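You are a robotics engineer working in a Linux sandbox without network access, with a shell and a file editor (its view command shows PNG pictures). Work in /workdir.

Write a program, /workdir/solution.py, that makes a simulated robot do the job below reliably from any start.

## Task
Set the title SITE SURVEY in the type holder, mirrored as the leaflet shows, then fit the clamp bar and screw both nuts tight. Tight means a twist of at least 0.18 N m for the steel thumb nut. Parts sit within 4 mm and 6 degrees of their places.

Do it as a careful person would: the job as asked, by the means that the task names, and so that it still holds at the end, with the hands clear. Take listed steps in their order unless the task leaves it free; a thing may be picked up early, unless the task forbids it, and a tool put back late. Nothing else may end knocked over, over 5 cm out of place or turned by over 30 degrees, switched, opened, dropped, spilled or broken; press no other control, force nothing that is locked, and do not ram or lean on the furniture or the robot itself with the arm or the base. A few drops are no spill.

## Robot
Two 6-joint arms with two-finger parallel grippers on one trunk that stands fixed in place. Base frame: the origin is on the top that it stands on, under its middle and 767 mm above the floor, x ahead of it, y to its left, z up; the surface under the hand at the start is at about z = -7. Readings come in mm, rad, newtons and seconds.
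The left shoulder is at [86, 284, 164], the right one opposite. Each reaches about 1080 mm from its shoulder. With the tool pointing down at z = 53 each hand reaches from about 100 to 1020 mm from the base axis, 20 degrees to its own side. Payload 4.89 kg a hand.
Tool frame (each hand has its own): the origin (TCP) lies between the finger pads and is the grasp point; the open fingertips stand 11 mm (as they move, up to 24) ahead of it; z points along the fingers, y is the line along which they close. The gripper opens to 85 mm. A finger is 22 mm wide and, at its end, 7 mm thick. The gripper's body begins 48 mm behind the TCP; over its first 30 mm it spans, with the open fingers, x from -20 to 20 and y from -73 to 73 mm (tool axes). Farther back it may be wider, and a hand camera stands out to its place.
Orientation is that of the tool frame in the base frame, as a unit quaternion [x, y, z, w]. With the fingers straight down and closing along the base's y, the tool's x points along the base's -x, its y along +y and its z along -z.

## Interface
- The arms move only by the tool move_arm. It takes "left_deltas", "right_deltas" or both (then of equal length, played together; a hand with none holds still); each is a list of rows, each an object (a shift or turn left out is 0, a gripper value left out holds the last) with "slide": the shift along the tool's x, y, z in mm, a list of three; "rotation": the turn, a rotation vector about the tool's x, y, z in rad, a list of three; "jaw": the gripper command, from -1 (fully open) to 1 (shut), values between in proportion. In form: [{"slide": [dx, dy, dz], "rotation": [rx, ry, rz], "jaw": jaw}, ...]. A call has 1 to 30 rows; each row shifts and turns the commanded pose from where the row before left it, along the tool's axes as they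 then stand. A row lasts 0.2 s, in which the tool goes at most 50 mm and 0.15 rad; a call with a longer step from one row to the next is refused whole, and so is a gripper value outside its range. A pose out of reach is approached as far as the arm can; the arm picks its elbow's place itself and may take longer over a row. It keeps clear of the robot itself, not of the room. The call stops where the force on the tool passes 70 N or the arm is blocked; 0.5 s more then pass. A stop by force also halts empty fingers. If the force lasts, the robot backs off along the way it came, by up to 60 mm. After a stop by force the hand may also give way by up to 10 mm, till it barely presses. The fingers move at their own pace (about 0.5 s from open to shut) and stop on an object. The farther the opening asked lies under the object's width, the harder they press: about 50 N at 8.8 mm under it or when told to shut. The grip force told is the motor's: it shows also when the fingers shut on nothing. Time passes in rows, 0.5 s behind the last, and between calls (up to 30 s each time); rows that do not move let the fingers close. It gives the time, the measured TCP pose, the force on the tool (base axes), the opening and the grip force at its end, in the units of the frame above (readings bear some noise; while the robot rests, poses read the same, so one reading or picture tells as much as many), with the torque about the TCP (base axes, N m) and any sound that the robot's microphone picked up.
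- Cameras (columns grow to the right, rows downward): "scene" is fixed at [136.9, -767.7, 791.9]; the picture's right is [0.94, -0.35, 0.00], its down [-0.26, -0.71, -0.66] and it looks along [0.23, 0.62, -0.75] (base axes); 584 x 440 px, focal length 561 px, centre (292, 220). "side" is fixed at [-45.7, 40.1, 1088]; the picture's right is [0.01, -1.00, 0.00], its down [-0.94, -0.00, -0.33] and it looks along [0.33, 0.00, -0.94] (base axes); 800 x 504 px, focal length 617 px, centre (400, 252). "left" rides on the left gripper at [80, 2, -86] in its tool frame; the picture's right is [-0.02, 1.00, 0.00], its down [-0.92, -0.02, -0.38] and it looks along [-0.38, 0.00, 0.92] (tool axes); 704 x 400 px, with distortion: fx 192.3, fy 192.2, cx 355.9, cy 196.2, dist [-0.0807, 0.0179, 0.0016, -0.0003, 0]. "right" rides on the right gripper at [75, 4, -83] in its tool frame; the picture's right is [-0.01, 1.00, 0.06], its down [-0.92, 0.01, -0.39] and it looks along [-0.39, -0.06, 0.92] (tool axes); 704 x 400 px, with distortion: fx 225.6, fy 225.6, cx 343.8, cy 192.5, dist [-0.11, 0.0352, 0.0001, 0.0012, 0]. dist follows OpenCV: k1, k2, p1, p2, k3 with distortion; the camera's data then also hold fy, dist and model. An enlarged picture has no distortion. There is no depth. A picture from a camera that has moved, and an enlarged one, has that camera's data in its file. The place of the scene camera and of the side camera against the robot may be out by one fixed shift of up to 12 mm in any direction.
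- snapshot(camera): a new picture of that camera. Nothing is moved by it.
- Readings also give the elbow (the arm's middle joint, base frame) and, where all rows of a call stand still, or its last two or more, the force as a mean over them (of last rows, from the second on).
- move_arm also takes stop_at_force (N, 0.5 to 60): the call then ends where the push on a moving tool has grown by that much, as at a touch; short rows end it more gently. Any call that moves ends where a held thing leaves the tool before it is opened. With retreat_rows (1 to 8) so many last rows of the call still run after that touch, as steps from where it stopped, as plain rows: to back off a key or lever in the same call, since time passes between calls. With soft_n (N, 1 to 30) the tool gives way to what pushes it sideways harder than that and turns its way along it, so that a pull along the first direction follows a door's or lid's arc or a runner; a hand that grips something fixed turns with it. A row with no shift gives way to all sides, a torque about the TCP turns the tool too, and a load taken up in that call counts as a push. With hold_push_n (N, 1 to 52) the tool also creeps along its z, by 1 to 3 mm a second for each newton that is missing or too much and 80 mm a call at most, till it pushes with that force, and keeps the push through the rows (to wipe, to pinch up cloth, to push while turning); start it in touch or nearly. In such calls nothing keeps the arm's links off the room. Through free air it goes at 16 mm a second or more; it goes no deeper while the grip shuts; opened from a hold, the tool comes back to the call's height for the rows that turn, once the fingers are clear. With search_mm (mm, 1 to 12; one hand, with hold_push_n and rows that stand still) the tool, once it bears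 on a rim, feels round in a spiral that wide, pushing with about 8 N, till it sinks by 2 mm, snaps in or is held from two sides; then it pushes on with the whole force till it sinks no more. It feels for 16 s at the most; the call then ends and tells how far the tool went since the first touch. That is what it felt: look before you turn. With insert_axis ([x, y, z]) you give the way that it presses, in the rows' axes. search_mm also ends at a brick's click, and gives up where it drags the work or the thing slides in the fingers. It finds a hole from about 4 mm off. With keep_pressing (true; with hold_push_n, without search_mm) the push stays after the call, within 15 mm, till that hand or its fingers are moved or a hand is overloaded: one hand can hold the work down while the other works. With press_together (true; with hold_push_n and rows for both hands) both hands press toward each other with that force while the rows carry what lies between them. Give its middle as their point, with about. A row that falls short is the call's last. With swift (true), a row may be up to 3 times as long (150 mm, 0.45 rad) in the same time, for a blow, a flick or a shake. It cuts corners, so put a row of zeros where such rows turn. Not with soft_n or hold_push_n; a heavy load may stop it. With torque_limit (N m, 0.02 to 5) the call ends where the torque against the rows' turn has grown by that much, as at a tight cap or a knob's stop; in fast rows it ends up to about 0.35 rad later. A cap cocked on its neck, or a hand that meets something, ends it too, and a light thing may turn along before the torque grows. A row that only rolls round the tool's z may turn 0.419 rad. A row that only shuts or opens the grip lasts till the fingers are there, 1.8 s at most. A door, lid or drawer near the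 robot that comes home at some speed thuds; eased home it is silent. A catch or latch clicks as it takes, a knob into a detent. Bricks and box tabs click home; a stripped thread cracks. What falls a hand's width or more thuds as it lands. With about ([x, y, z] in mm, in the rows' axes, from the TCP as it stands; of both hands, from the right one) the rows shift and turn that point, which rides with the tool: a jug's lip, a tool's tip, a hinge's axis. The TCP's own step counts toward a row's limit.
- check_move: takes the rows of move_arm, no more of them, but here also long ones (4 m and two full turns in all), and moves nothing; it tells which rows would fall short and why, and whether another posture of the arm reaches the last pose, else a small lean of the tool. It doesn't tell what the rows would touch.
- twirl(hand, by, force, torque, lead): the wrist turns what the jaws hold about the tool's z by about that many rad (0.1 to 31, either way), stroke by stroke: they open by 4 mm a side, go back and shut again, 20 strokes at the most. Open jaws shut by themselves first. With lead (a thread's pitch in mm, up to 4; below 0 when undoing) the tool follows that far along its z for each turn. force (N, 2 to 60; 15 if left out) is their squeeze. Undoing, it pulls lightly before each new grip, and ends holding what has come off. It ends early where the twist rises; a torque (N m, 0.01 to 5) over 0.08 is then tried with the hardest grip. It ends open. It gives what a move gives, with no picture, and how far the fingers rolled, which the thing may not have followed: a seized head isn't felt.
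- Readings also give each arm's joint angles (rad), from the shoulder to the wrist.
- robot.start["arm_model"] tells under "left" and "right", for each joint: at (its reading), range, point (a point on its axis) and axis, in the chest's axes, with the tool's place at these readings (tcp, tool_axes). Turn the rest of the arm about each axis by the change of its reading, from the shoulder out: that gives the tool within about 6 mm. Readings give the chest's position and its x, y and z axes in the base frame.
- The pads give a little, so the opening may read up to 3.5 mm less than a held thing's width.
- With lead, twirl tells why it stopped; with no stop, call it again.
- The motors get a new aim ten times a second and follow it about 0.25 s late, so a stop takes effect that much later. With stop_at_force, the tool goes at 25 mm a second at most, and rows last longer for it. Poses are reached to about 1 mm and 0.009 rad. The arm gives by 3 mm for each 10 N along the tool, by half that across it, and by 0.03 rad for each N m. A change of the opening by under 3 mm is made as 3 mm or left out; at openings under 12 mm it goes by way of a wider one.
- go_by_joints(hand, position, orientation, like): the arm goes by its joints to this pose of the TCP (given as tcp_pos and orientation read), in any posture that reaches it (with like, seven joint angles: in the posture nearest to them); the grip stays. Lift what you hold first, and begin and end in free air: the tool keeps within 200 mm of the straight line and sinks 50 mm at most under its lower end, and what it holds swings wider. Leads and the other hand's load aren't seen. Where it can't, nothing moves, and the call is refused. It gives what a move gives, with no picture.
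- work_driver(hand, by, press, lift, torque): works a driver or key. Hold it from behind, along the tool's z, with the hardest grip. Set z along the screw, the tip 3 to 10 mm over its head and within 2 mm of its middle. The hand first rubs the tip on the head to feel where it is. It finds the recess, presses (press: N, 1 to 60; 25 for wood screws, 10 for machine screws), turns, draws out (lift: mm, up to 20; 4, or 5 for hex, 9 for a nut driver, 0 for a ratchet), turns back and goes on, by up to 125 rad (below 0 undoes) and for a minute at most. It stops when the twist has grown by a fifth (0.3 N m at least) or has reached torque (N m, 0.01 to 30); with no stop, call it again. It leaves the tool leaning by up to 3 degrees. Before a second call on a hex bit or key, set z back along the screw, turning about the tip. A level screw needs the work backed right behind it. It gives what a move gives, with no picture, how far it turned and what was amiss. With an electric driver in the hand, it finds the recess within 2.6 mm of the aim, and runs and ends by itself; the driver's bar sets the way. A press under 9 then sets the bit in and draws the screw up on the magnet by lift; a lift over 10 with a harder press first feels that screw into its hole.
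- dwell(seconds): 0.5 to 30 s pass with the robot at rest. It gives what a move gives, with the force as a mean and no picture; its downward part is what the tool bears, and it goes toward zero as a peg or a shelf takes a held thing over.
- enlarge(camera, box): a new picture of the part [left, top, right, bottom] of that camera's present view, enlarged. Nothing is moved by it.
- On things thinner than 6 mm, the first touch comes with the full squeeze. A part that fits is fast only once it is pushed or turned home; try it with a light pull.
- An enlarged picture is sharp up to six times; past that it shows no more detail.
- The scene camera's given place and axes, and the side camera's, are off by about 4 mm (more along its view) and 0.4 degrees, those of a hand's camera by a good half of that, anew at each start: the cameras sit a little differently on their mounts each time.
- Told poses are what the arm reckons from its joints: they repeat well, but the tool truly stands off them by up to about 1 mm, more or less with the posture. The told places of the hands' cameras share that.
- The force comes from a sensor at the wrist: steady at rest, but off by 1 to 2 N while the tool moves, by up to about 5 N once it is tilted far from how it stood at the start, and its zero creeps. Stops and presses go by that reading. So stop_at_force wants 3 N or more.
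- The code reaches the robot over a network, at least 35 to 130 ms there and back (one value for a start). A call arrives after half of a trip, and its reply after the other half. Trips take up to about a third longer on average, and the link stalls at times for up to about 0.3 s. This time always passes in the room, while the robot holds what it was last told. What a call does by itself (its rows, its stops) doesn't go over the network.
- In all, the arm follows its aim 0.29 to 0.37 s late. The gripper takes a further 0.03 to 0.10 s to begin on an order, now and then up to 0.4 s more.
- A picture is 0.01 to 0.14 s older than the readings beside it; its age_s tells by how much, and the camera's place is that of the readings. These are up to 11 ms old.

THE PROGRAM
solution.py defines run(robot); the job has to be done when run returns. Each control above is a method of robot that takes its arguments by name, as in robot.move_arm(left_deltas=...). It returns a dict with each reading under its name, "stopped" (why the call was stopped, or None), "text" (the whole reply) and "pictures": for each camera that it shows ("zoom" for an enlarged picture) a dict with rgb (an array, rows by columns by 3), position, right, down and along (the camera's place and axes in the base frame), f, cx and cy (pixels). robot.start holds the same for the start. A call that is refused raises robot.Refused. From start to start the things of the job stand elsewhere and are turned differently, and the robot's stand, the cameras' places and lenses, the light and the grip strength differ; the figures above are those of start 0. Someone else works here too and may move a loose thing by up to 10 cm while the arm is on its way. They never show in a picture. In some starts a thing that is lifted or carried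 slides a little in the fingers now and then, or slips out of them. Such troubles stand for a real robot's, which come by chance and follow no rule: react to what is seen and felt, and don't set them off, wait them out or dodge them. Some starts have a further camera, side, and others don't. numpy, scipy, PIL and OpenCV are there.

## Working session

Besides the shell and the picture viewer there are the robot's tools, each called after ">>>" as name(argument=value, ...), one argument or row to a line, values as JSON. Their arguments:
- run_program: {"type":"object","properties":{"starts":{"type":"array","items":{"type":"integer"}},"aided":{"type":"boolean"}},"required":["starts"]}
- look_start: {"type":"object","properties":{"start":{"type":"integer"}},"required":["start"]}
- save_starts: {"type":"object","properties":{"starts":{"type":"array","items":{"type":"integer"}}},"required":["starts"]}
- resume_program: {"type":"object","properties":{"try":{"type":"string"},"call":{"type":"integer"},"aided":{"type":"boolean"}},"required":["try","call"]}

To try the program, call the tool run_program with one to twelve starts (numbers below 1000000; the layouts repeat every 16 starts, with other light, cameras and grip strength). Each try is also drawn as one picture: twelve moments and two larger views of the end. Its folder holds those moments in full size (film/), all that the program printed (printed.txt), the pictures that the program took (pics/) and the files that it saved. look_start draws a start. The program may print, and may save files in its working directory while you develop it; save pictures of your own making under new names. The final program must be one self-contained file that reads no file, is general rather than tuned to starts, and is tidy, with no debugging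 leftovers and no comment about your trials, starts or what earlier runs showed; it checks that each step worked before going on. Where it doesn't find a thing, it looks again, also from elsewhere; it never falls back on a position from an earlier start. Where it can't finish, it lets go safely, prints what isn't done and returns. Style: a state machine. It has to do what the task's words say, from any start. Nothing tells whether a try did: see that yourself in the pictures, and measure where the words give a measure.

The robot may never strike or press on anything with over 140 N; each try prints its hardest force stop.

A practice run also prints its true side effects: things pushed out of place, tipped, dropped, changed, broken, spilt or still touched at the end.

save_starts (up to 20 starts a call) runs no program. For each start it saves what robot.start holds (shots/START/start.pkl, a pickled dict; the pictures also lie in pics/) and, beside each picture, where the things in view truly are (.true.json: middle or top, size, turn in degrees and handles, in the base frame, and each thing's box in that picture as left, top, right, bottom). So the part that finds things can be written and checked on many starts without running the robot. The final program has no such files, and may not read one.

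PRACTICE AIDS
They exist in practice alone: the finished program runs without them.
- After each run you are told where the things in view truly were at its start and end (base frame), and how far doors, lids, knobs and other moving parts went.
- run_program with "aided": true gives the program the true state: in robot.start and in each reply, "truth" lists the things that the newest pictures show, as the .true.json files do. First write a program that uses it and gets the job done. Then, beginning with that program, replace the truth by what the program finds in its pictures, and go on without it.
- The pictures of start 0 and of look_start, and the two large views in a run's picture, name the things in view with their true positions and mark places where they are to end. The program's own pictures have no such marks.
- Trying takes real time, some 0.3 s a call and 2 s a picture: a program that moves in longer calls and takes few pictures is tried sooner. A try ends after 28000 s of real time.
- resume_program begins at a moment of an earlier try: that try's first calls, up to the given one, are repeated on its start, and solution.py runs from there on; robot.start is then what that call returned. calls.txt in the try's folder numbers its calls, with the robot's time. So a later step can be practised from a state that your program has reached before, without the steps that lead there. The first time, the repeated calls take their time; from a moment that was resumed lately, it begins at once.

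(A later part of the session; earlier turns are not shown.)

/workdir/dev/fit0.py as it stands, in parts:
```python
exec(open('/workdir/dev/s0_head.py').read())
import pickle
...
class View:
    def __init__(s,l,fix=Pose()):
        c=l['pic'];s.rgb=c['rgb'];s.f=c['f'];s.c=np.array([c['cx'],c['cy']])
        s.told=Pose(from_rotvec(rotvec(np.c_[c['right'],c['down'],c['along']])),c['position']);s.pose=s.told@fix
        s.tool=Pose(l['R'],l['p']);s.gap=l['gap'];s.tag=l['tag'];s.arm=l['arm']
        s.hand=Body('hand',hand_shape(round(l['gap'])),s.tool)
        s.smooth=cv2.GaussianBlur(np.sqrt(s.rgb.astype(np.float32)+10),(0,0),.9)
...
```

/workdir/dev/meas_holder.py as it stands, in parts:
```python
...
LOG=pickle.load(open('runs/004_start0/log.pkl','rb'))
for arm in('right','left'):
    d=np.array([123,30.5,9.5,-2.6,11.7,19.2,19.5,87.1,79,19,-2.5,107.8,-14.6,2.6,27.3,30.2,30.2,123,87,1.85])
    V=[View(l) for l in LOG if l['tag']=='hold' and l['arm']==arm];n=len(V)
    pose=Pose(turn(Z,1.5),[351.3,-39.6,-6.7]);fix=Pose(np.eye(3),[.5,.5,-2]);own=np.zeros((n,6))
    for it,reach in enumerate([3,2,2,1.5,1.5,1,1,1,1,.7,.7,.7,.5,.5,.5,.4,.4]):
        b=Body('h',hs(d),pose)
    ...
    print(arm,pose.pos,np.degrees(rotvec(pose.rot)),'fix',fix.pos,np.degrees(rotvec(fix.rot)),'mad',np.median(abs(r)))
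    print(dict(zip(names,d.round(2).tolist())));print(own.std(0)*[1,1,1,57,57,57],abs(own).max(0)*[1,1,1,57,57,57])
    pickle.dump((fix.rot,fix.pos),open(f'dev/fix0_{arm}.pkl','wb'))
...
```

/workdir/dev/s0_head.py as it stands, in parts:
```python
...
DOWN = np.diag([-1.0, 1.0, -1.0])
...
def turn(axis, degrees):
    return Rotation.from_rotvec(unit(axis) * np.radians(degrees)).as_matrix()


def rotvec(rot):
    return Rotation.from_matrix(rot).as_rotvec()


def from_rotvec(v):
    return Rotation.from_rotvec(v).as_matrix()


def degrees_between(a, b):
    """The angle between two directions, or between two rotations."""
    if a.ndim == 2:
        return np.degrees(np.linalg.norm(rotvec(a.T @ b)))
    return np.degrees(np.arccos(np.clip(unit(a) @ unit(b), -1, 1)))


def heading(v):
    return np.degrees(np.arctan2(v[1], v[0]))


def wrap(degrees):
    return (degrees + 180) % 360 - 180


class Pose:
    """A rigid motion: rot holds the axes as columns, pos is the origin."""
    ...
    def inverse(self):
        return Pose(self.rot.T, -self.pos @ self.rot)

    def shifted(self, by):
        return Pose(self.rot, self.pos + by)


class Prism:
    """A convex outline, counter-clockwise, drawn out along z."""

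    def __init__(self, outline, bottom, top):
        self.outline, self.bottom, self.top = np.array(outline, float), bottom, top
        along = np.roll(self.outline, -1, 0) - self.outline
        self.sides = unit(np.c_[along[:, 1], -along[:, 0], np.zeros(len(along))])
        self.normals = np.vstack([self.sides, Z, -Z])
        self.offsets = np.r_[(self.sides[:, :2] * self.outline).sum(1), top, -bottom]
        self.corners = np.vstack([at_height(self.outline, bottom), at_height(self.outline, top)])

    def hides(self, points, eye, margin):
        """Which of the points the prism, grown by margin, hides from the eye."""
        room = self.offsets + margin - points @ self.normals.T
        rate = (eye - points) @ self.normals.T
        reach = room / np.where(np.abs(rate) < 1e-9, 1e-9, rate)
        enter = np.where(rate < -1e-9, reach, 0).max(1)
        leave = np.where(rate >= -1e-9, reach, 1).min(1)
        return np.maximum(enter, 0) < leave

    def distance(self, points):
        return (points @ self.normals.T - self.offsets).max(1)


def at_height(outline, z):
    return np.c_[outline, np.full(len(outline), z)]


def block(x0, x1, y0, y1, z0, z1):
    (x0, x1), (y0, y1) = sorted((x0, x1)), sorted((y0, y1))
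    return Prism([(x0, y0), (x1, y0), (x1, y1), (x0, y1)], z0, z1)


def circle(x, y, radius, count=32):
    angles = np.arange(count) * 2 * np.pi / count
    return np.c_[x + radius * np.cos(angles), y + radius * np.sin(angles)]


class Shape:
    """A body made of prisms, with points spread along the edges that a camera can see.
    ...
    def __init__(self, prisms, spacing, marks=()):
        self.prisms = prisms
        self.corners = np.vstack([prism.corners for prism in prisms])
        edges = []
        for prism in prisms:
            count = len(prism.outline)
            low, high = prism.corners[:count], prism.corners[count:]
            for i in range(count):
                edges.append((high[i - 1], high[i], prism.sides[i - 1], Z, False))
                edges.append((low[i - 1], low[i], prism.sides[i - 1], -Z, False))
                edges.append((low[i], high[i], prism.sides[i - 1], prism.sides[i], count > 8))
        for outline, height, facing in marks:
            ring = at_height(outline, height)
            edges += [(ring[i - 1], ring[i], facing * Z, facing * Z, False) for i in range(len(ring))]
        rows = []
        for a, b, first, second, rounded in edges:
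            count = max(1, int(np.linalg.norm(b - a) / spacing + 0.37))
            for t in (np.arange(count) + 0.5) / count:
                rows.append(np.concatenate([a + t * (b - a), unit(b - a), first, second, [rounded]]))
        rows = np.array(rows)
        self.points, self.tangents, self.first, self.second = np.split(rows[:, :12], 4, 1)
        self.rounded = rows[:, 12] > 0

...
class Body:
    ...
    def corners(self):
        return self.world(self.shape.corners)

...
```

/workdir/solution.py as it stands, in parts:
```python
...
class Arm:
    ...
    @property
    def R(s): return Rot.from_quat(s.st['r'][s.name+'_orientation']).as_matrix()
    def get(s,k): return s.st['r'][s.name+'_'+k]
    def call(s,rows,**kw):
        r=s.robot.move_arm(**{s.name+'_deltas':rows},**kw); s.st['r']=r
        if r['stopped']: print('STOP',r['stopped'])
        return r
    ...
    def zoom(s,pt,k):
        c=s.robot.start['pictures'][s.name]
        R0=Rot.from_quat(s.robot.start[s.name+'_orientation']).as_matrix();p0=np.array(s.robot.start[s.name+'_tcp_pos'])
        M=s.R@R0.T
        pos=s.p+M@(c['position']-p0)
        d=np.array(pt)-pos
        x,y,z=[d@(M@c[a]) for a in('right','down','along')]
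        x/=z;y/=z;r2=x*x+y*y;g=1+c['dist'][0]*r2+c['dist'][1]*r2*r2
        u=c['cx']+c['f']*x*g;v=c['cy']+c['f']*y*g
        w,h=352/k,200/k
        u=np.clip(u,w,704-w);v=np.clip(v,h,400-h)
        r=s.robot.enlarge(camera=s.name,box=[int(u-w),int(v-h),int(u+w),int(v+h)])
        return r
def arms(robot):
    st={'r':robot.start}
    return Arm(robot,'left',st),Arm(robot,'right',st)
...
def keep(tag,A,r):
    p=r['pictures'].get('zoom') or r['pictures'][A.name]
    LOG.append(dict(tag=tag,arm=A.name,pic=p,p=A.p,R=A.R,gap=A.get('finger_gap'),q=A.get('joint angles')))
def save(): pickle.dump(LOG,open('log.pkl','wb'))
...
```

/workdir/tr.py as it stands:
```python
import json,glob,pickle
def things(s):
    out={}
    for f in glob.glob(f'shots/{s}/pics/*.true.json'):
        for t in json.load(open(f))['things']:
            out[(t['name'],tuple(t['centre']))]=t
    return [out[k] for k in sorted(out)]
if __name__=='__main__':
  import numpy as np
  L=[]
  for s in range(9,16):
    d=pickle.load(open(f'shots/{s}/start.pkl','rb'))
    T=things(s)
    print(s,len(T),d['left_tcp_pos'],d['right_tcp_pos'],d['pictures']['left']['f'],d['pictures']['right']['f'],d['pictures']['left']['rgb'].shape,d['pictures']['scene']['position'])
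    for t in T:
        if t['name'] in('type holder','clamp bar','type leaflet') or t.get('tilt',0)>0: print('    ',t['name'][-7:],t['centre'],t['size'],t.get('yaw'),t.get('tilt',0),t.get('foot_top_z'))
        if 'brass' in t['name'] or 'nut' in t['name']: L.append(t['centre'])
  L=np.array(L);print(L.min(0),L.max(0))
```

```bash
cd /workdir; python3 - <<'E'
from tr import *
R=[]
for s in range(16):
    T={t['name']:[int(v) for v in t['size']] for t in things(s) if 'size' in t}
    R.append((T['type holder'],T['clamp bar'],T['steel thumb nut'],T['brass space'],T['brass letter s'],[T['brass letter '+c][0] for c in 'iteruvy'],s))
for r in sorted(R): print(r)
print({t['name'] for s in range(48) for t in things(s)})
E
python3 - <<'E' && python3 dev/meas_holder.py
s=open('dev/s0_head.py').read()
s=s.replace('''drawn out along z."""

    def __init__(self, outline, bottom, top):
        self.outline, self.bottom, self.top = np.array(outline, float), bottom, top
''','''drawn out along z, with a bevel round its top."""

    def __init__(self, outline, bottom, top, bevel=0.0):
        self.outline, self.bevel = np.array(outline, float), bevel
''')
s=s.replace('''        return (points @ self.normals.T - self.offsets).max(1)
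''','''        return (points @ self.normals.T - self.offsets).max(1)

    def edges(self):
        """Each edge as its ends, the normals of its two faces and whether it is on a round wall."""
        count, sides = len(self.outline), self.sides
        before = np.roll(sides, 1, 0)
        low, top = self.corners[:count], self.corners[count:]
        high = top - self.bevel * Z
        top = top - self.bevel * (sides + before) / (1 + (sides * before).sum(1, keepdims=True))
        for i in range(count):
            slope = before[i] + Z if self.bevel else Z
            yield low[i - 1], low[i], before[i], -Z, False
            yield low[i], high[i], before[i], sides[i], count > 8
            yield high[i - 1], high[i], before[i], slope, False
            if self.bevel:
                yield top[i - 1], top[i], slope, Z, False
''')
s=s.replace('''def block(x0, x1, y0, y1, z0, z1):''','''def block(x0, x1, y0, y1, z0, z1, bevel=0.0):''').replace("(x0, y1)], z0, z1)","(x0, y1)], z0, z1, bevel)")
a=s.index("        edges = []\n");b=s.index("        for outline, height, facing in marks")
s=s[:a]+"        edges = [edge for prism in prisms for edge in prism.edges()]\n"+s[b:]
open('dev/s0_head.py','w').write(s)
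s=open('dev/meas_holder.py').read()
a=s.index("names=");b=s.index("LOG=")
s=s[:a]+'''names='L W base ledge_y ledge_z fence_y fence_z fence_x stop_in stop_z stop_y stud_x stud_y stud_r stud_z b_base b_ledge b_fence b_stop b_stud stop_out'.split()
def hs(d):
    L,W,base,ly,lz,fy,fz,fx,si,sz,sy,ux,uy,ur,uz,b0,b1,b2,b3,b4,so=d
    P=[block(-L,L,-W,W,0,base,b0),block(-L,L,-W,ly,base,lz,b1),block(-fx,fx,fy,W,base,fz,b2)];M=[]
    for s in(-1,1): P+=[block(s*si,s*so,sy,fy,base,sz,b3),Prism(circle(s*ux,uy,ur),lz,uz,b4)]
    return Shape(P,1.5,M)
'''+s[b:]
s=s.replace("[123,30.5,9.5,-2.6,11.7,19.2,19.5,87.1,79,19,-2.5,107.8,-14.6,2.6,27.3,30.2,30.2,123,87,1.85]","[123,30.75,10.25,-2.6,13.3,18.1,20.4,87.1,78.5,19.4,-2.5,107.6,-14.4,2.95,27.3,.8,1,1,.4,1,86.7]").replace("d.round(2)","(d/1.025).round(2)").replace("[3,2,2,1.5,1.5,1,1,1,1,.7,.7,.7,.5,.5,.5,.4,.4]","[2,1.5,1,.7,.7,.6,.5,.5,.5,.4,.4,.4,.4,.3,.3,.3]")
open('dev/meas_holder.py','w').write(s)
E
```

```text
([237, 59, 26], [230, 21, 18], [22, 22, 10], [10, 20, 19], [12, 20, 22], [9, 14, 13, 15, 16, 17, 18], 14)
([241, 60, 27], [233, 22, 18], [23, 23, 10], [10, 20, 19], [12, 20, 22], [9, 14, 13, 15, 16, 17, 18], 12)
([243, 61, 27], [235, 22, 18], [23, 23, 10], [10, 20, 19], [12, 20, 22], [9, 14, 13, 15, 16, 17, 18], 2)
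([246, 61, 27], [238, 22, 18], [23, 23, 11], [11, 20, 19], [12, 20, 22], [10, 14, 13, 15, 16, 17, 18], 0)
([247, 62, 28], [240, 22, 19], [23, 23, 11], [11, 20, 19], [13, 20, 23], [10, 14, 14, 15, 16, 17, 18], 3)
([249, 62, 28], [241, 22, 19], [23, 23, 11], [11, 20, 19], [13, 20, 23], [10, 15, 14, 16, 17, 17, 18], 6)
([249, 62, 28], [241, 22, 19], [23, 23, 11], [11, 21, 19], [13, 21, 23], [10, 15, 14, 16, 17, 17, 18], 11)
([252, 63, 28], [244, 23, 19], [24, 24, 11], [11, 21, 20], [13, 21, 23], [10, 15, 14, 16, 17, 18, 19], 10)
([253, 63, 28], [245, 23, 19], [24, 24, 11], [11, 21, 20], [13, 21, 23], [10, 15, 14, 16, 17, 18, 19], 15)
([255, 64, 28], [247, 23, 19], [24, 24, 11], [11, 21, 20], [13, 21, 23], [10, 15, 14, 16, 17, 18, 19], 13)
([262, 65, 29], [253, 24, 20], [25, 25, 11], [11, 22, 20], [13, 22, 24], [10, 15, 14, 16, 17, 18, 19], 9)
([262, 66, 29], [254, 24, 20], [25, 25, 11], [11, 22, 20], [13, 22, 24], [10, 15, 14, 16, 17, 18, 19], 4)
([264, 66, 29], [255, 24, 20], [25, 25, 11], [11, 22, 21], [13, 22, 24], [10, 15, 14, 16, 18, 19, 20], 7)
([272, 68, 30], [264, 24, 20], [26, 26, 12], [12, 22, 21], [14, 22, 25], [11, 16, 15, 17, 18, 19, 20], 5)
([277, 69, 31], [268, 25, 21], [26, 26, 12], [12, 23, 22], [14, 23, 25], [11, 16, 15, 17, 18, 19, 21], 1)
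([277, 69, 31], [268, 25, 21], [26, 26, 12], [12, 23, 22], [14, 23, 25], [11, 16, 15, 17, 18, 19, 21], 8)
{'brass letter o', 'type leaflet', 'brass space', 'brass letter i', 'brass letter l', 'brass letter r', 'brass letter s', 'brass letter n', 'steel thumb nut', 'brass letter y', 'brass letter t', 'brass letter u', 'clamp bar', 'brass letter v', 'brass letter e', 'punch lever', 'pencil', 'type holder'}
right [351.08 -39.58  -7.36] [-0.01  0.16  1.76] fix [ 0.28 -0.29 -0.32] [-0.05  0.19 -0.07] mad 0.06929745401372855
{'L': 120.0, 'W': 30.04, 'base': 10.71, 'ledge_y': -2.63, 'ledge_z': 13.62, 'fence_y': 17.59, 'fence_z': 20.18, 'fence_x': 85.39, 'stop_in': 76.52, 'stop_z': 19.57, 'stop_y': -2.31, 'stud_x': 105.22, 'stud_y': -13.94, 'stud_r': 2.78, 'stud_z': 27.08, 'b_base': 0.84, 'b_ledge': 0.95, 'b_fence': 0.97, 'b_stop': 0.08, 'b_stud': 0.97, 'stop_out': 84.51}
[0.05 0.05 0.04 0.01 0.02 0.01] [0.12 0.12 0.07 0.03 0.04 0.03]
left [351.51 -39.37  -7.46] [-0.06  0.08  1.48] fix [ 1.37  0.66 -2.75] [-0.04  0.09 -0.18] mad 0.09849559221327508
{'L': 120.0, 'W': 30.02, 'base': 10.62, 'ledge_y': -2.6, 'ledge_z': 13.63, 'fence_y': 17.56, 'fence_z': 20.28, 'fence_x': 85.37, 'stop_in': 76.56, 'stop_z': 19.54, 'stop_y': -2.28, 'stud_x': 105.14, 'stud_y': -13.92, 'stud_r': 2.8, 'stud_z': 27.09, 'b_base': 0.81, 'b_ledge': 0.97, 'b_fence': 0.98, 'b_stop': 0.05, 'b_stud': 1.04, 'stop_out': 84.45}
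[0.03 0.03 0.03 0.01 0.01 0.01] [0.06 0.08 0.05 0.03 0.02 0.02]
```

```bash
cd /workdir
cat > dev/s3_arm.py <<'E'

# ---------------------------------------------------------------- the arms

OPEN = 85.0
ROW_MM, ROW_RAD, ROWS_PER_CALL = 45.0, 0.14, 30
WRIST_RANGE = 168.0


class Setback(Exception):
    """A step did not work out; the state machine decides how to go on."""


def upright(yaw, lean=0.0):
    """The tool pointing down, turned by yaw about the vertical and leant about its own y."""
    return turn(Z, yaw) @ DOWN @ turn(Y, lean)


def yaw_of(rot):
    return heading(rot[:, 1]) - 90


class Arm:
    """One arm with its gripper and its camera. readings is shared by both arms."""

    def __init__(self, robot, name, readings):
        self.robot, self.name, self.readings = robot, name, readings
        self.side = 1 if name == "left" else -1
        model = robot.start["arm_model"][name]
        self.base = np.add(model["point"][0], robot.start["chest position"])
        self.sideways = abs(np.subtract(model["tcp"], model["point"][0]) @ model["axis"][1])
        self.lens = robot.start["pictures"][name]
        self.told_mount = self.pose.inverse() @ camera_pose(self.lens)
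        self.mount = self.told_mount
        self.opening = OPEN

    def read(self, what):
        return np.array(self.readings[f"{self.name}_{what}"], float)

    @property
    def pose(self):
        return Pose(Rotation.from_quat(self.read("orientation")).as_matrix(), self.read("tcp_pos"))

    @property
    def gap(self):
        return float(self.read("finger_gap"))

    @property
    def force(self):
        return self.read("force")

    def call(self, control, **arguments):
        reply = getattr(self.robot, control)(**arguments)
        self.readings.update(reply)
        return reply

    def play(self, rows, **options):
        """Runs the rows; returns why they were stopped, or None."""
        for first in range(0, len(rows), ROWS_PER_CALL):
            options[f"{self.name}_deltas"] = rows[first:first + ROWS_PER_CALL]
            stopped = self.call("move_arm", **options)["stopped"]
            if stopped:
                return stopped
        return None

    def bearing(self, pose):
        """The direction in which the arm stands out when the tool is at this pose."""
        reach = (pose(-240 * Z) - self.base)[:2]
        swing = np.arcsin(min(1.0, self.sideways / np.linalg.norm(reach)))
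        return heading(reach) + self.side * np.degrees(swing)

    def wrist(self, pose):
        """About how far the last joint is from its middle at this pose, in degrees."""
        return wrap(yaw_of(pose.rot) - self.bearing(pose))

    def rows(self, goals, step=ROW_MM):
        """Rows along straight lines through the goals, turning the way that the wrist allows."""
        rows, start = [], self.pose
        for goal in goals:
            yaw = self.wrist(goal) + self.bearing(goal) - self.wrist(start) - self.bearing(start)
            rest = rotvec((turn(Z, yaw) @ start.rot).T @ goal.rot)
            angle = abs(np.radians(yaw)) + np.linalg.norm(rest)
            count = int(max(np.linalg.norm(goal.pos - start.pos) / step, angle / ROW_RAD)) + 1
            last = start
            for t in np.arange(1, count + 1) / count:
                pose = Pose(turn(Z, t * yaw) @ start.rot @ from_rotvec(t * rest),
                            start.pos + t * (goal.pos - start.pos))
                delta = last.inverse() @ pose
                rows.append({"slide": delta.pos.tolist(), "rotation": rotvec(delta.rot).tolist()})
                last = pose
            start = goal
        return rows

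    def jaw(self, opening):
        self.opening = float(np.clip(opening, 0, OPEN))
        return 1 - 2 * self.opening / OPEN

    def move(self, *goals, opening=None, step=ROW_MM):
        """Goes through the goals in free air."""
        rows = self.rows(goals, step)
        if opening is not None:
            rows[0]["jaw"] = self.jaw(opening)
        stopped = self.play(rows)
        if stopped or not self.is_at(goals[-1], 4, 2):
            raise Setback(f"the {self.name} arm did not reach its goal ({stopped})")

    def is_at(self, goal, mm, degrees):
        pose = self.pose
        return np.linalg.norm(pose.pos - goal.pos) < mm and degrees_between(pose.rot, goal.rot) < degrees

    def nudge(self, *shifts, **options):
        """Shifts the aim by each of the given vectors (base axes), also while in touch."""
        rot = self.pose.rot
        return self.play([{"slide": (shift @ rot).tolist()} for shift in shifts], **options)

    def grip(self, opening):
        self.play([{"jaw": self.jaw(opening)}, {}])

    def picture(self, low, high):
        """An enlarged picture that spans these tangents from the camera's axis."""
        lens = self.lens
        middle, half = (np.add(low, high) / 2), np.subtract(high, low) / 2
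        rim = middle + np.array([[-1, 0], [0, -1], [1, 0], [0, 1]]) * half
        matrix = np.array([[lens["f"], 0, lens["cx"]], [0, lens.get("fy", lens["f"]), lens["cy"]], Z])
        distortion = np.array(lens.get("dist", np.zeros(5)), float)
        pixels = cv2.projectPoints(at_height(rim, 1.0), np.zeros(3), np.zeros(3), matrix, distortion)[0][:, 0]
        whole = np.array(lens["rgb"].shape[1::-1])
        size = whole * np.clip((np.ptp(pixels, axis=0) / whole).max(), 1 / 6, 1)
        corner = np.clip((pixels.min(0) + pixels.max(0) - size) / 2, 0, whole - size)
        box = [int(round(v)) for v in (*corner, *(corner + size))]
        picture = self.call("enlarge", camera=self.name, box=box)["pictures"]["zoom"]
        tool = camera_pose(picture) @ self.told_mount.inverse()
        return View(picture, tool, self.mount, self.gap)

    def picture_of(self, points, margin):
        """An enlarged picture that shows the points, with so many mm around them."""
        local = (self.pose @ self.mount).inverse()(np.atleast_2d(points))
        depth = np.maximum(local[:, 2:], 30)
        low, high = ((local[:, :2] - margin) / depth).min(0), ((local[:, :2] + margin) / depth).max(0)
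        return self.picture(np.clip(low, -1.5, 1.5), np.clip(high, -1.5, 1.5))

E
cat > dev/collect.py <<'E'
import pickle
def camera_pose(picture):
    axes = np.c_[picture["right"], picture["down"], picture["along"]]
    return Pose(from_rotvec(rotvec(axes)), picture["position"])
def View(picture,tool,mount,gap): return dict(pic=picture,tool=(tool.rot,tool.pos),mount=(mount.rot,mount.pos),gap=gap)
np.set_printoptions(precision=2,suppress=True)
def run(robot):
    rd=dict(robot.start);A={n:Arm(robot,n,rd) for n in('left','right')};LOG=[];TR={}
    def keep(tag,a,v,**k):
        v['pic']=dict(v['pic']);v['pic']['rgb']=cv2.imencode('.png',v['pic']['rgb'])[1]
        LOG.append(dict(v,tag=tag,arm=a.name,truth=rd.get('truth'),**k))
        for t in rd['truth']: TR[(t['name'],tuple(t['centre']))]=t
    park=lambda a:Pose(DOWN,[330,a.side*450,300])
    for a in A.values(): a.move(Pose(DOWN,[*a.pose.pos[:2],360]),park(a).shifted(60*Z),park(a))
    for a in A.values():
        for y in range(510,-60,-90):
            R=upright(-90*a.side,12)
            a.move(Pose(R,np.array([380,a.side*y,330])-R@a.mount.pos))
            d=a.mount.rot.T@R.T@-Z;c=d[:2]/d[2]
            for lo in(-.85,0): keep('survey',a,a.picture([lo*-a.side-(1.28 if a.side>0 else 0),c[1]-.3],[lo*-a.side+(0 if a.side>0 else 1.28),c[1]+.3]))
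        a.move(Pose(DOWN,[230,a.side*100,150]))
        for g in(85,45,12):
            a.grip(g)
            for s in ((-1,1) if g>50 else (0,)): keep('fing',a,a.picture_of(a.pose([[11,s*46,-20],[0,s*46,20]]),8))
        a.grip(85);a.move(park(a))
    for a in A.values():
        for t in list(TR.values()):
            c=np.array(t['centre']);n=t['name']
            if not any(k in n for k in('brass','nut','bar','holder')) or (c[1]*a.side<=0 and 'holder' not in n): continue
            try:
                if 'bar' in n or 'holder' in n:
                    ax=turn(Z,t['yaw'])@X
                    for yaw,off in((t['yaw']+90,[70,0,110]),(t['yaw']-90,[70,0,110]),(t['yaw']-90,[-15,0,110])):
                        R=upright(yaw);g=Pose(R,c-R@off)
                        if abs(a.wrist(g))>165 or g(100*X)[0]>520: continue
                        a.move(a.pose.shifted(30*Z),g)
                        for s in(-1,1): keep(n,a,a.picture_of([c,c+s*ax*130],25),thing=t)
                else:
                    for off in([75,85,60],[70,0,60],[75,-85,60],[0,0,60]):
                        a.move(Pose(DOWN,c-DOWN@off));keep(n,a,a.picture_of(c,26),thing=t,off=off)
            except Setback as e: print(n,c,e,rd['text'][:150].replace('\n','|'));a.move(Pose(DOWN,[330,a.side*250,150]))
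        if a.side<0:
            for k in range(3):
                g=Pose(upright(k*37),[300+k*31,-100+k*17,120]);a.move(g);E=[]
                for i in range(4):
                    e=g.inverse()@a.pose;E.append(np.r_[e.pos,np.degrees(rotvec(e.rot))].round(1).tolist());a.move(g.shifted(4*Z),g)
                LOG.append(dict(tag='settle',E=E))
        a.move(a.pose.shifted(60*Z),park(a))
    pickle.dump(LOG,open('log.pkl','wb'))
E
cat dev/s0_head.py dev/s3_arm.py dev/collect.py > solution.py; fc-list | grep -i -E "serif" | head; find / -iname "*Serif*Bold*.ttf" 2>/dev/null | head; df -h /workdir | tail -1
```

```text
/dev/vda        252G  1.9G   80G   3% /bash: fc-list: command not found
```

>>> run_program(
  starts=[0,3,26,29],
  aided=true,
)

```text
start 0: the program ran to its end; ended at 206 s after 228 calls; force stops 0; side effects: none; picture: runs/008_start0/film.png
truly, at the start (base frame, mm): type holder middle [351.0, -40.0, 7.0], turned 1.0 degrees; brass letter s middle [211.0, 250.0, 4.0], turned 68.0 degrees; brass letter i middle [301.0, -372.0, 10.0], turned 57.0 degrees; brass letter t middle [410.0, 184.0, 11.0], turned -3.0 degrees; brass letter e middle [227.0, 121.0, 4.0], turned 14.0 degrees; brass space middle [402.0, -296.0, 9.0], turned 56.0 degrees; brass letter s middle [414.0, 262.0, 11.0], turned 35.0 degrees; brass letter u middle [391.0, 289.0, 11.0], turned 8.0 degrees; brass letter r middle [364.0, -480.0, 4.0], turned -12.0 degrees; brass letter v middle [222.0, 313.0, 4.0], turned 40.0 degrees; brass letter e middle [187.0, -419.0, 10.0], turned -156.0 degrees; brass letter y middle [373.0, 75.0, 4.0], turned 2.0 degrees; clamp bar middle [218.0, -205.0, 6.0], turned -24.0 degrees; steel thumb nut middle [351.0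, -326.0, 4.0], turned 63.0 degrees; steel thumb nut middle [210.0, -321.0, 4.0], turned 116.0 degrees; type leaflet middle [628.0, -186.0, 120.0], turned -93.0 degrees
truly, at the end (base frame, mm): type holder middle [351.0, -40.0, 7.0], turned 1.0 degrees; brass letter s middle [211.0, 250.0, 4.0], turned 68.0 degrees; brass letter i middle [301.0, -372.0, 10.0], turned 57.0 degrees; brass letter t middle [410.0, 184.0, 11.0], turned -3.0 degrees; brass letter e middle [227.0, 121.0, 4.0], turned 14.0 degrees; brass space middle [402.0, -296.0, 9.0], turned 56.0 degrees; brass letter s middle [414.0, 262.0, 11.0], turned 35.0 degrees; brass letter u middle [391.0, 289.0, 11.0], turned 8.0 degrees; brass letter r middle [364.0, -480.0, 4.0], turned -12.0 degrees; brass letter v middle [222.0, 313.0, 4.0], turned 40.0 degrees; brass letter e middle [187.0, -419.0, 10.0], turned -156.0 degrees; brass letter y middle [373.0, 75.0, 4.0], turned 2.0 degrees; clamp bar middle [218.0, -205.0, 6.0], turned -24.0 degrees; steel thumb nut middle [351.0, -326.0, 4.0], turned 63.0 degrees; steel thumb nut middle [210.0, -321.0, 4.0], turned 116.0 degrees; clamp board middle [321.0, -343.0, -1.0], turned -94.0 degrees
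truly, parts that move: punch lever turns from 0 (shut) to 25 (open) degrees: -0 at the start, -0 to -0 on the way, -0 at the end; old report foot prong turns from 0 (shut) to 90 (open) degrees: 90 at the start, 90 to 90 on the way, 90 at the end
brass letter s [211. 250.   4.] the left arm did not reach its goal (None) time: 70.2|left_tcp_pos: [253.6, 298.1, 64.6]|left_orientation: [-0.003, 1.0, 0.003, 0.002]|left_force: [-0.2, -0.1, -0.1]|left_ft_torque: [0.01, -0.0
brass letter v [222. 313.   4.] the left arm did not reach its goal (None) time: 98.1|left_tcp_pos: [274.7, 372.9, 64.1]|left_orientation: [0.004, 1.0, 0.001, 0.0]|left_force: [-0.1, -0.1, 0.0]|left_ft_torque: [0.0, 0.0, -0.0
brass letter e [ 187. -419.   10.] the right arm did not reach its goal (None) time: 154.0|left_tcp_pos: [330.2, 450.4, 298.8]|left_orientation: [0.0, 1.0, -0.002, -0.001]|left_force: [-0.6, 0.0, -0.3]|left_ft_torque: [0.01, -0.0
clamp bar [ 218. -205.    6.] the right arm did not reach its goal (None) time: 163.7|left_tcp_pos: [330.2, 450.3, 298.8]|left_orientation: [0.0, 1.0, -0.002, -0.001]|left_force: [-0.8, -0.3, 0.1]|left_ft_torque: [0.04, -0.1
steel thumb nut [ 210. -321.    4.] the right arm did not reach its goal (None) time: 177.3|left_tcp_pos: [330.2, 450.2, 298.8]|left_orientation: [0.001, 1.0, -0.002, -0.001]|left_force: [-0.8, 0.2, -0.2]|left_ft_torque: [-0.03, -

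start 3: the program ran to its end; ended at 204 s after 231 calls; force stops 0; side effects: none; picture: runs/008_start3/film.png
truly, at the start (base frame, mm): type holder middle [349.0, 26.0, 6.0], turned 1.0 degrees; brass letter s middle [485.0, 224.0, 3.0], turned -124.0 degrees; brass letter i middle [410.0, -230.0, 9.0], turned -141.0 degrees; brass letter t middle [495.0, 161.0, 3.0], turned 178.0 degrees; brass letter e middle [290.0, -248.0, 9.0], turned 103.0 degrees; brass space middle [333.0, 370.0, 8.0], turned 88.0 degrees; brass letter s middle [383.0, 163.0, 9.0], turned -109.0 degrees; brass letter u middle [181.0, 287.0, 3.0], turned 12.0 degrees; brass letter r middle [330.0, -178.0, 3.0], turned -90.0 degrees; brass letter v middle [353.0, -376.0, 9.0], turned 106.0 degrees; brass letter e middle [384.0, -177.0, 3.0], turned -177.0 degrees; brass letter y middle [362.0, -288.0, 9.0], turned -31.0 degrees; clamp bar middle [292.0, 218.0, 12.0], turned 80.0 degrees; steel thumb nut middle [413.0, 297.0, 3.0], turned 122.0 degrees; steel thumb nut middle [344.0, 159.0, 3.0], turned 102.0 degrees; type leaflet middle [653.0, -54.0, 124.0], turned -81.0 degrees
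truly, at the end (base frame, mm): type holder middle [349.0, 26.0, 6.0], turned 1.0 degrees; brass letter s middle [485.0, 224.0, 3.0], turned -124.0 degrees; brass letter i middle [410.0, -230.0, 9.0], turned -141.0 degrees; brass letter t middle [495.0, 161.0, 3.0], turned 178.0 degrees; brass letter e middle [290.0, -248.0, 9.0], turned 103.0 degrees; brass space middle [333.0, 370.0, 8.0], turned 88.0 degrees; brass letter s middle [383.0, 163.0, 9.0], turned -109.0 degrees; brass letter u middle [181.0, 287.0, 3.0], turned 12.0 degrees; brass letter r middle [330.0, -178.0, 3.0], turned -90.0 degrees; brass letter v middle [353.0, -376.0, 9.0], turned 106.0 degrees; brass letter e middle [384.0, -177.0, 3.0], turned -177.0 degrees; brass letter y middle [362.0, -288.0, 9.0], turned -31.0 degrees; clamp bar middle [292.0, 218.0, 12.0], turned 80.0 degrees; steel thumb nut middle [413.0, 297.0, 3.0], turned 122.0 degrees; steel thumb nut middle [344.0, 159.0, 3.0], turned 102.0 degrees; punch lever middle [262.0, 704.0, 104.0], turned to -0.0 degrees (shut 0.0, open 25.0)
truly, parts that move: punch lever turns from 0 (shut) to 25 (open) degrees: -0 at the start, -0 to -0 on the way, -0 at the end; old report foot prong turns from 0 (shut) to 90 (open) degrees: 90 at the start, 90 to 90 on the way, 90 at the end
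brass letter u [181. 287.   3.] the left arm did not reach its goal (None) time: 96.4|left_tcp_pos: [251.6, 295.4, 63.7]|left_orientation: [0.001, 1.0, -0.001, -0.002]|left_force: [-0.4, -0.4, 0.1]|left_ft_torque: [0.07, -0.0

start 26: the program ran to its end; ended at 201 s after 227 calls; force stops 0; side effects: none; picture: runs/008_start26/film.png
truly, at the start (base frame, mm): type holder middle [451.0, 45.0, 11.0], turned -61.0 degrees; brass letter s middle [320.0, 372.0, 15.0], turned 24.0 degrees; brass letter i middle [197.0, -224.0, 8.0], turned -109.0 degrees; brass letter t middle [542.0, 280.0, 4.0], turned 171.0 degrees; brass letter e middle [370.0, 324.0, 15.0], turned -172.0 degrees; brass space middle [214.0, -109.0, 7.0], turned -126.0 degrees; brass letter s middle [289.0, 236.0, 15.0], turned -112.0 degrees; brass letter u middle [341.0, -283.0, 14.0], turned -176.0 degrees; brass letter r middle [519.0, -161.0, 7.0], turned -91.0 degrees; brass letter v middle [504.0, 353.0, 15.0], turned 166.0 degrees; brass letter e middle [450.0, 371.0, 15.0], turned -5.0 degrees; brass letter y middle [230.0, 238.0, 8.0], turned -168.0 degrees; clamp bar middle [467.0, -327.0, 17.0], turned 19.0 degrees; steel thumb nut middle [448.0, -267.0, 8.0], turned -56.0 degrees; steel thumb nut middle [332.0, -189.0, 8.0], turned -155.0 degrees; type leaflet middle [680.0, -32.0, 134.0], turned -98.0 degrees
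truly, at the end (base frame, mm): type holder middle [451.0, 45.0, 11.0], turned -61.0 degrees; brass letter s middle [320.0, 372.0, 15.0], turned 24.0 degrees; brass letter i middle [197.0, -224.0, 8.0], turned -109.0 degrees; brass letter t middle [542.0, 280.0, 4.0], turned 171.0 degrees; brass letter e middle [370.0, 324.0, 15.0], turned -172.0 degrees; brass space middle [214.0, -109.0, 7.0], turned -126.0 degrees; brass letter s middle [289.0, 236.0, 15.0], turned -112.0 degrees; brass letter u middle [341.0, -283.0, 14.0], turned -176.0 degrees; brass letter r middle [519.0, -161.0, 7.0], turned -91.0 degrees; brass letter v middle [504.0, 353.0, 15.0], turned 166.0 degrees; brass letter e middle [450.0, 371.0, 15.0], turned -5.0 degrees; brass letter y middle [230.0, 238.0, 8.0], turned -168.0 degrees; clamp bar middle [467.0, -327.0, 17.0], turned 19.0 degrees; steel thumb nut middle [448.0, -267.0, 8.0], turned -56.0 degrees; steel thumb nut middle [332.0, -189.0, 8.0], turned -155.0 degrees; cover letter middle [297.0, -569.0, -2.0], its own corners [[181.0, -701.0, -2.0], [397.0, -714.0, -2.0], [413.0, -436.0, -2.0], [198.0, -423.0, -3.0]], 100% lying open
truly, parts that move: old report foot prong turns from 0 (shut) to 90 (open) degrees: 90 at the start, 90 to 90 on the way, 90 at the end

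start 29: the program ran to its end; ended at 214 s after 222 calls; force stops 0; side effects: none; picture: runs/008_start29/film.png
truly, at the start (base frame, mm): type holder middle [383.0, 25.0, 11.0], turned -119.0 degrees; brass letter s middle [195.0, 277.0, 8.0], turned -75.0 degrees; brass letter i middle [527.0, -369.0, 8.0], turned 45.0 degrees; brass letter t middle [205.0, 420.0, 7.0], turned 3.0 degrees; brass letter e middle [490.0, 224.0, 4.0], turned -76.0 degrees; brass space middle [272.0, -293.0, 12.0], turned -96.0 degrees; brass letter s middle [411.0, 446.0, 8.0], turned -107.0 degrees; brass letter u middle [483.0, 328.0, 8.0], turned 29.0 degrees; brass letter r middle [256.0, 161.0, 14.0], turned -98.0 degrees; brass letter v middle [422.0, -183.0, 14.0], turned -18.0 degrees; brass letter e middle [325.0, -299.0, 14.0], turned -67.0 degrees; brass letter y middle [195.0, 142.0, 8.0], turned 171.0 degrees; clamp bar middle [381.0, -387.0, 12.0], turned -86.0 degrees; steel thumb nut middle [405.0, -168.0, 8.0], turned 50.0 degrees; steel thumb nut middle [246.0, -195.0, 8.0], turned -55.0 degrees; brass letter l middle [473.0, -170.0, 15.0], turned -82.0 degrees
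truly, at the end (base frame, mm): type holder middle [383.0, 25.0, 11.0], turned -119.0 degrees; brass letter s middle [195.0, 277.0, 8.0], turned -75.0 degrees; brass letter i middle [527.0, -369.0, 8.0], turned 45.0 degrees; brass letter t middle [205.0, 420.0, 7.0], turned 3.0 degrees; brass letter e middle [490.0, 224.0, 4.0], turned -76.0 degrees; brass space middle [272.0, -293.0, 12.0], turned -96.0 degrees; brass letter s middle [411.0, 446.0, 8.0], turned -107.0 degrees; brass letter u middle [483.0, 328.0, 8.0], turned 29.0 degrees; brass letter r middle [256.0, 161.0, 14.0], turned -98.0 degrees; brass letter v middle [422.0, -183.0, 14.0], turned -18.0 degrees; brass letter e middle [325.0, -299.0, 14.0], turned -67.0 degrees; brass letter y middle [195.0, 142.0, 8.0], turned 171.0 degrees; clamp bar middle [381.0, -387.0, 12.0], turned -86.0 degrees; steel thumb nut middle [405.0, -168.0, 8.0], turned 50.0 degrees; steel thumb nut middle [246.0, -195.0, 8.0], turned -55.0 degrees; brass letter n middle [403.0, 380.0, 14.0], turned -80.0 degrees
truly, parts that move: old report foot prong turns from 0 (shut) to 90 (open) degrees: 90 at the start, 90 to 90 on the way, 90 at the end
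brass letter s [195. 277.   8.] the left arm did not reach its goal (None) time: 66.2|left_tcp_pos: [267.4, 328.9, 67.8]|left_orientation: [0.001, 1.0, 0.001, 0.002]|left_force: [0.5, 0.2, 0.4]|left_ft_torque: [-0.02, 0.05, -
brass letter t [205. 420.   7.] the left arm did not reach its goal (None) time: 72.8|left_tcp_pos: [257.6, 479.3, 67.5]|left_orientation: [0.0, 1.0, 0.002, 0.001]|left_force: [0.6, 0.5, 0.3]|left_ft_torque: [-0.06, 0.09, 0.0
brass letter i [ 527. -369.    8.] the right arm did not reach its goal (None) time: 137.6|left_tcp_pos: [331.3, 451.3, 299.8]|left_orientation: [0.001, 1.0, -0.004, -0.005]|left_force: [0.1, 0.3, 0.2]|left_ft_torque: [-0.03, -0.
```

```bash
du -sh /workdir/runs/*
```

```text
9.8M	/workdir/runs/002_start0
9.0M	/workdir/runs/003_start0
79M	/workdir/runs/004_start0
63M	/workdir/runs/008_start0
66M	/workdir/runs/008_start26
82M	/workdir/runs/008_start29
78M	/workdir/runs/008_start3
```

```bash
cd /workdir
cat > dev/ld.py <<'E'
import pickle,cv2,glob,numpy as np
def load(s):
    f=sorted(glob.glob(f'/workdir/runs/*_start{s}/log.pkl'))[-1]
    L=pickle.load(open(f,'rb'))
    for l in L:
        if 'pic' in l: l['pic']['rgb']=cv2.imdecode(l['pic']['rgb'],1)
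    return L
def tile(ims,cols,name='pics/a.png'):
    h=max(i.shape[0] for i in ims);w=max(i.shape[1] for i in ims)
    ims=[np.pad(i,((0,h-i.shape[0]),(0,w-i.shape[1]),(0,0))) for i in ims]
    while len(ims)%cols: ims.append(ims[0]*0)
    cv2.imwrite('/workdir/'+name,np.vstack([np.hstack(ims[i:i+cols]) for i in range(0,len(ims),cols)]))
np.set_printoptions(precision=2,suppress=True,linewidth=200)
E
cd dev; python3 -c "
from ld import *
L=load(29)
for l in L:
    if l['tag']=='settle': print(l['E'])
print([(l['tag'][-3:],l['tool'][1].round().tolist()) for l in L if l.get('arm')=='right' and 'thing' in l][:14])
S=[l for l in L if l['tag']=='survey']
print([(round(l['pic']['f']),round(l['pic']['cx']),round(l['pic']['cy'])) for l in S[:2]+S[14:16]])
S2=[l for l in load(3) if l['tag']=='survey']
tile([cv2.resize(l['pic']['rgb'][:,:,::-1],None,fx=.55,fy=.55,interpolation=cv2.INTER_AREA) for l in S[2:6]+S[18:20]+S[24:26]+S2[4:6]+S2[10:12]+S2[18:22]],4)
"
```

```text
[[0.6, -0.1, 0.6, 0.1, 0.0, 0.0], [-0.7, 0.0, 0.2, 0.0, 0.1, 0.0], [-0.6, -0.1, -0.1, 0.0, 0.1, 0.0], [0.7, 0.6, -0.2, 0.0, 0.1, 0.0]]
[[-0.8, 0.3, 0.0, 0.1, 0.3, 0.2], [0.5, 0.0, 0.4, 0.1, -0.2, -0.2], [0.3, -0.0, -0.1, 0.1, -0.2, -0.2], [0.1, 0.1, -0.7, -0.2, 0.2, 0.3]]
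[[0.3, 0.0, 0.5, 0.2, 0.3, -0.2], [0.4, 0.2, -0.2, -0.0, -0.2, 0.5], [-0.7, -0.2, -0.1, 0.0, -0.3, 0.0], [-0.1, 0.5, 0.3, 0.2, 0.3, 0.0]]
[('der', [446.0, -9.0, 120.0]), ('der', [446.0, -9.0, 120.0]), ('der', [323.0, 59.0, 123.0]), ('der', [323.0, 59.0, 123.0]), ('der', [396.0, 17.0, 120.0]), ('der', [396.0, 17.0, 120.0]), ('ace', [346.0, -378.0, 72.0]), ('ace', [342.0, -293.0, 71.0]), ('ace', [348.0, -208.0, 73.0]), ('ace', [272.0, -293.0, 72.0]), ('r v', [498.0, -268.0, 74.0]), ('r v', [492.0, -184.0, 74.0]), ('r v', [497.0, -98.0, 74.0]), ('r v', [422.0, -183.0, 74.0])]
[(529, 239, 317), (543, 700, 315), (530, 464, 295), (549, 1, 293)]
```

View /workdir/pics/a.png

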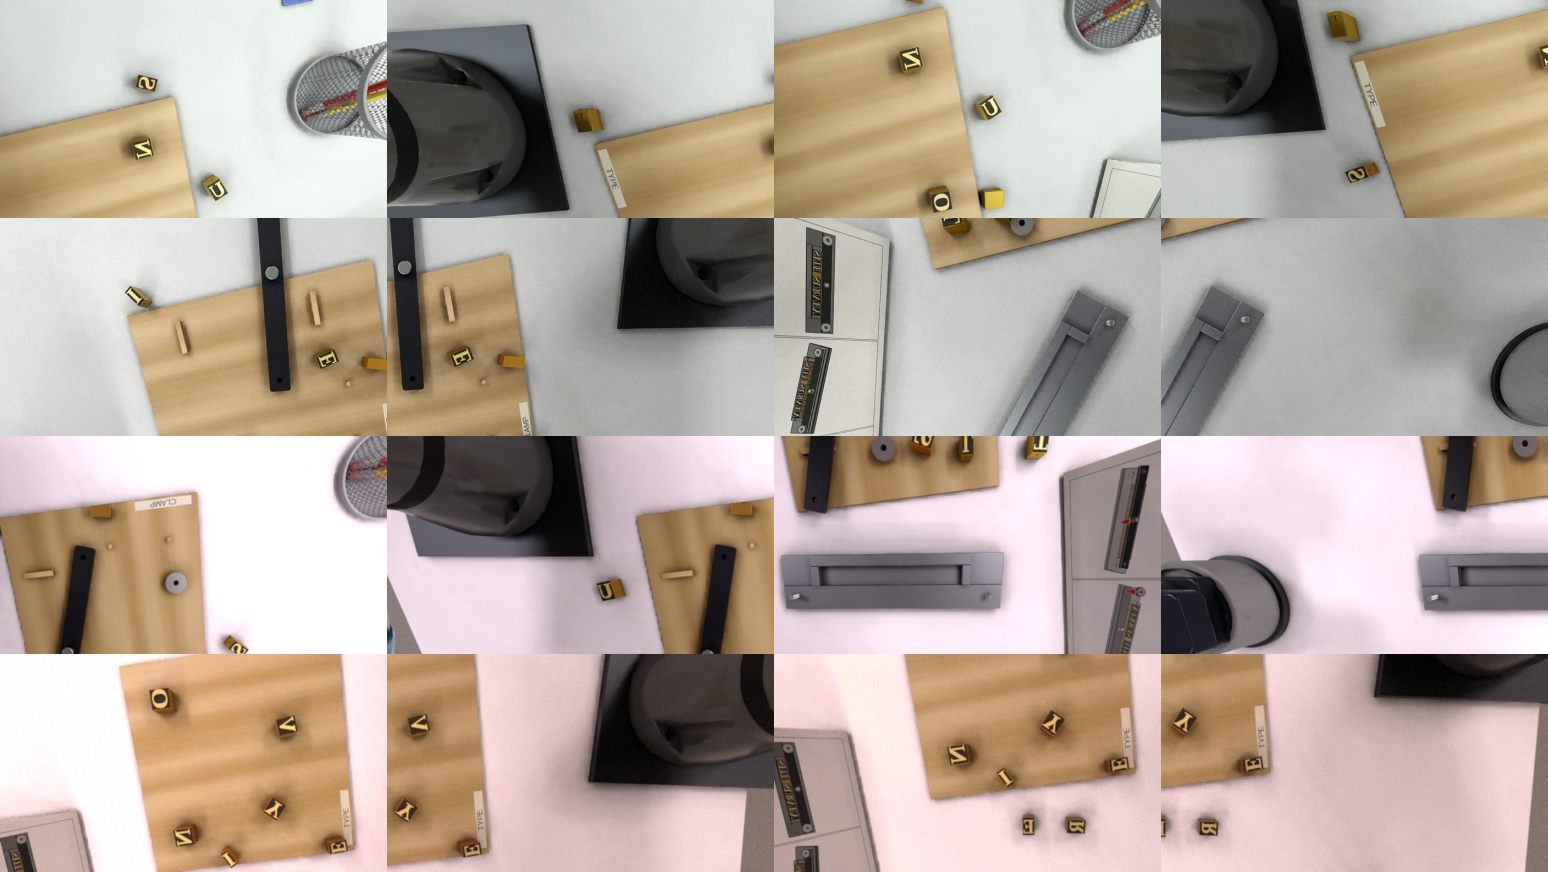

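```bash
cd /workdir/dev; python3 -c "
from ld import *
ims=[];sat=[]
for s,names in((3,('space','r i')),(26,('r r','r t')),(29,('space','r e'))):
  L=load(s)
  for n in names:
    for l in [l for l in L if l['tag'].endswith(n)][:4]:
        im=l['pic']['rgb'];c=cv2.resize(im[:,152:552],(190,190),interpolation=cv2.INTER_AREA);ims.append(c[:,:,::-1])
        f=cv2.GaussianBlur(c.astype(np.float32),(0,0),1)+4
        y=1-2*f[...,2]/(f[...,0]+f[...,1]);sat.append(cv2.applyColorMap(np.clip(y*255,0,255).astype(np.uint8),cv2.COLORMAP_TURBO))
out=[]
for i in range(0,24,8): out+=ims[i:i+8]+sat[i:i+8]
tile(out,8)
"
```

```text
(no output)
```

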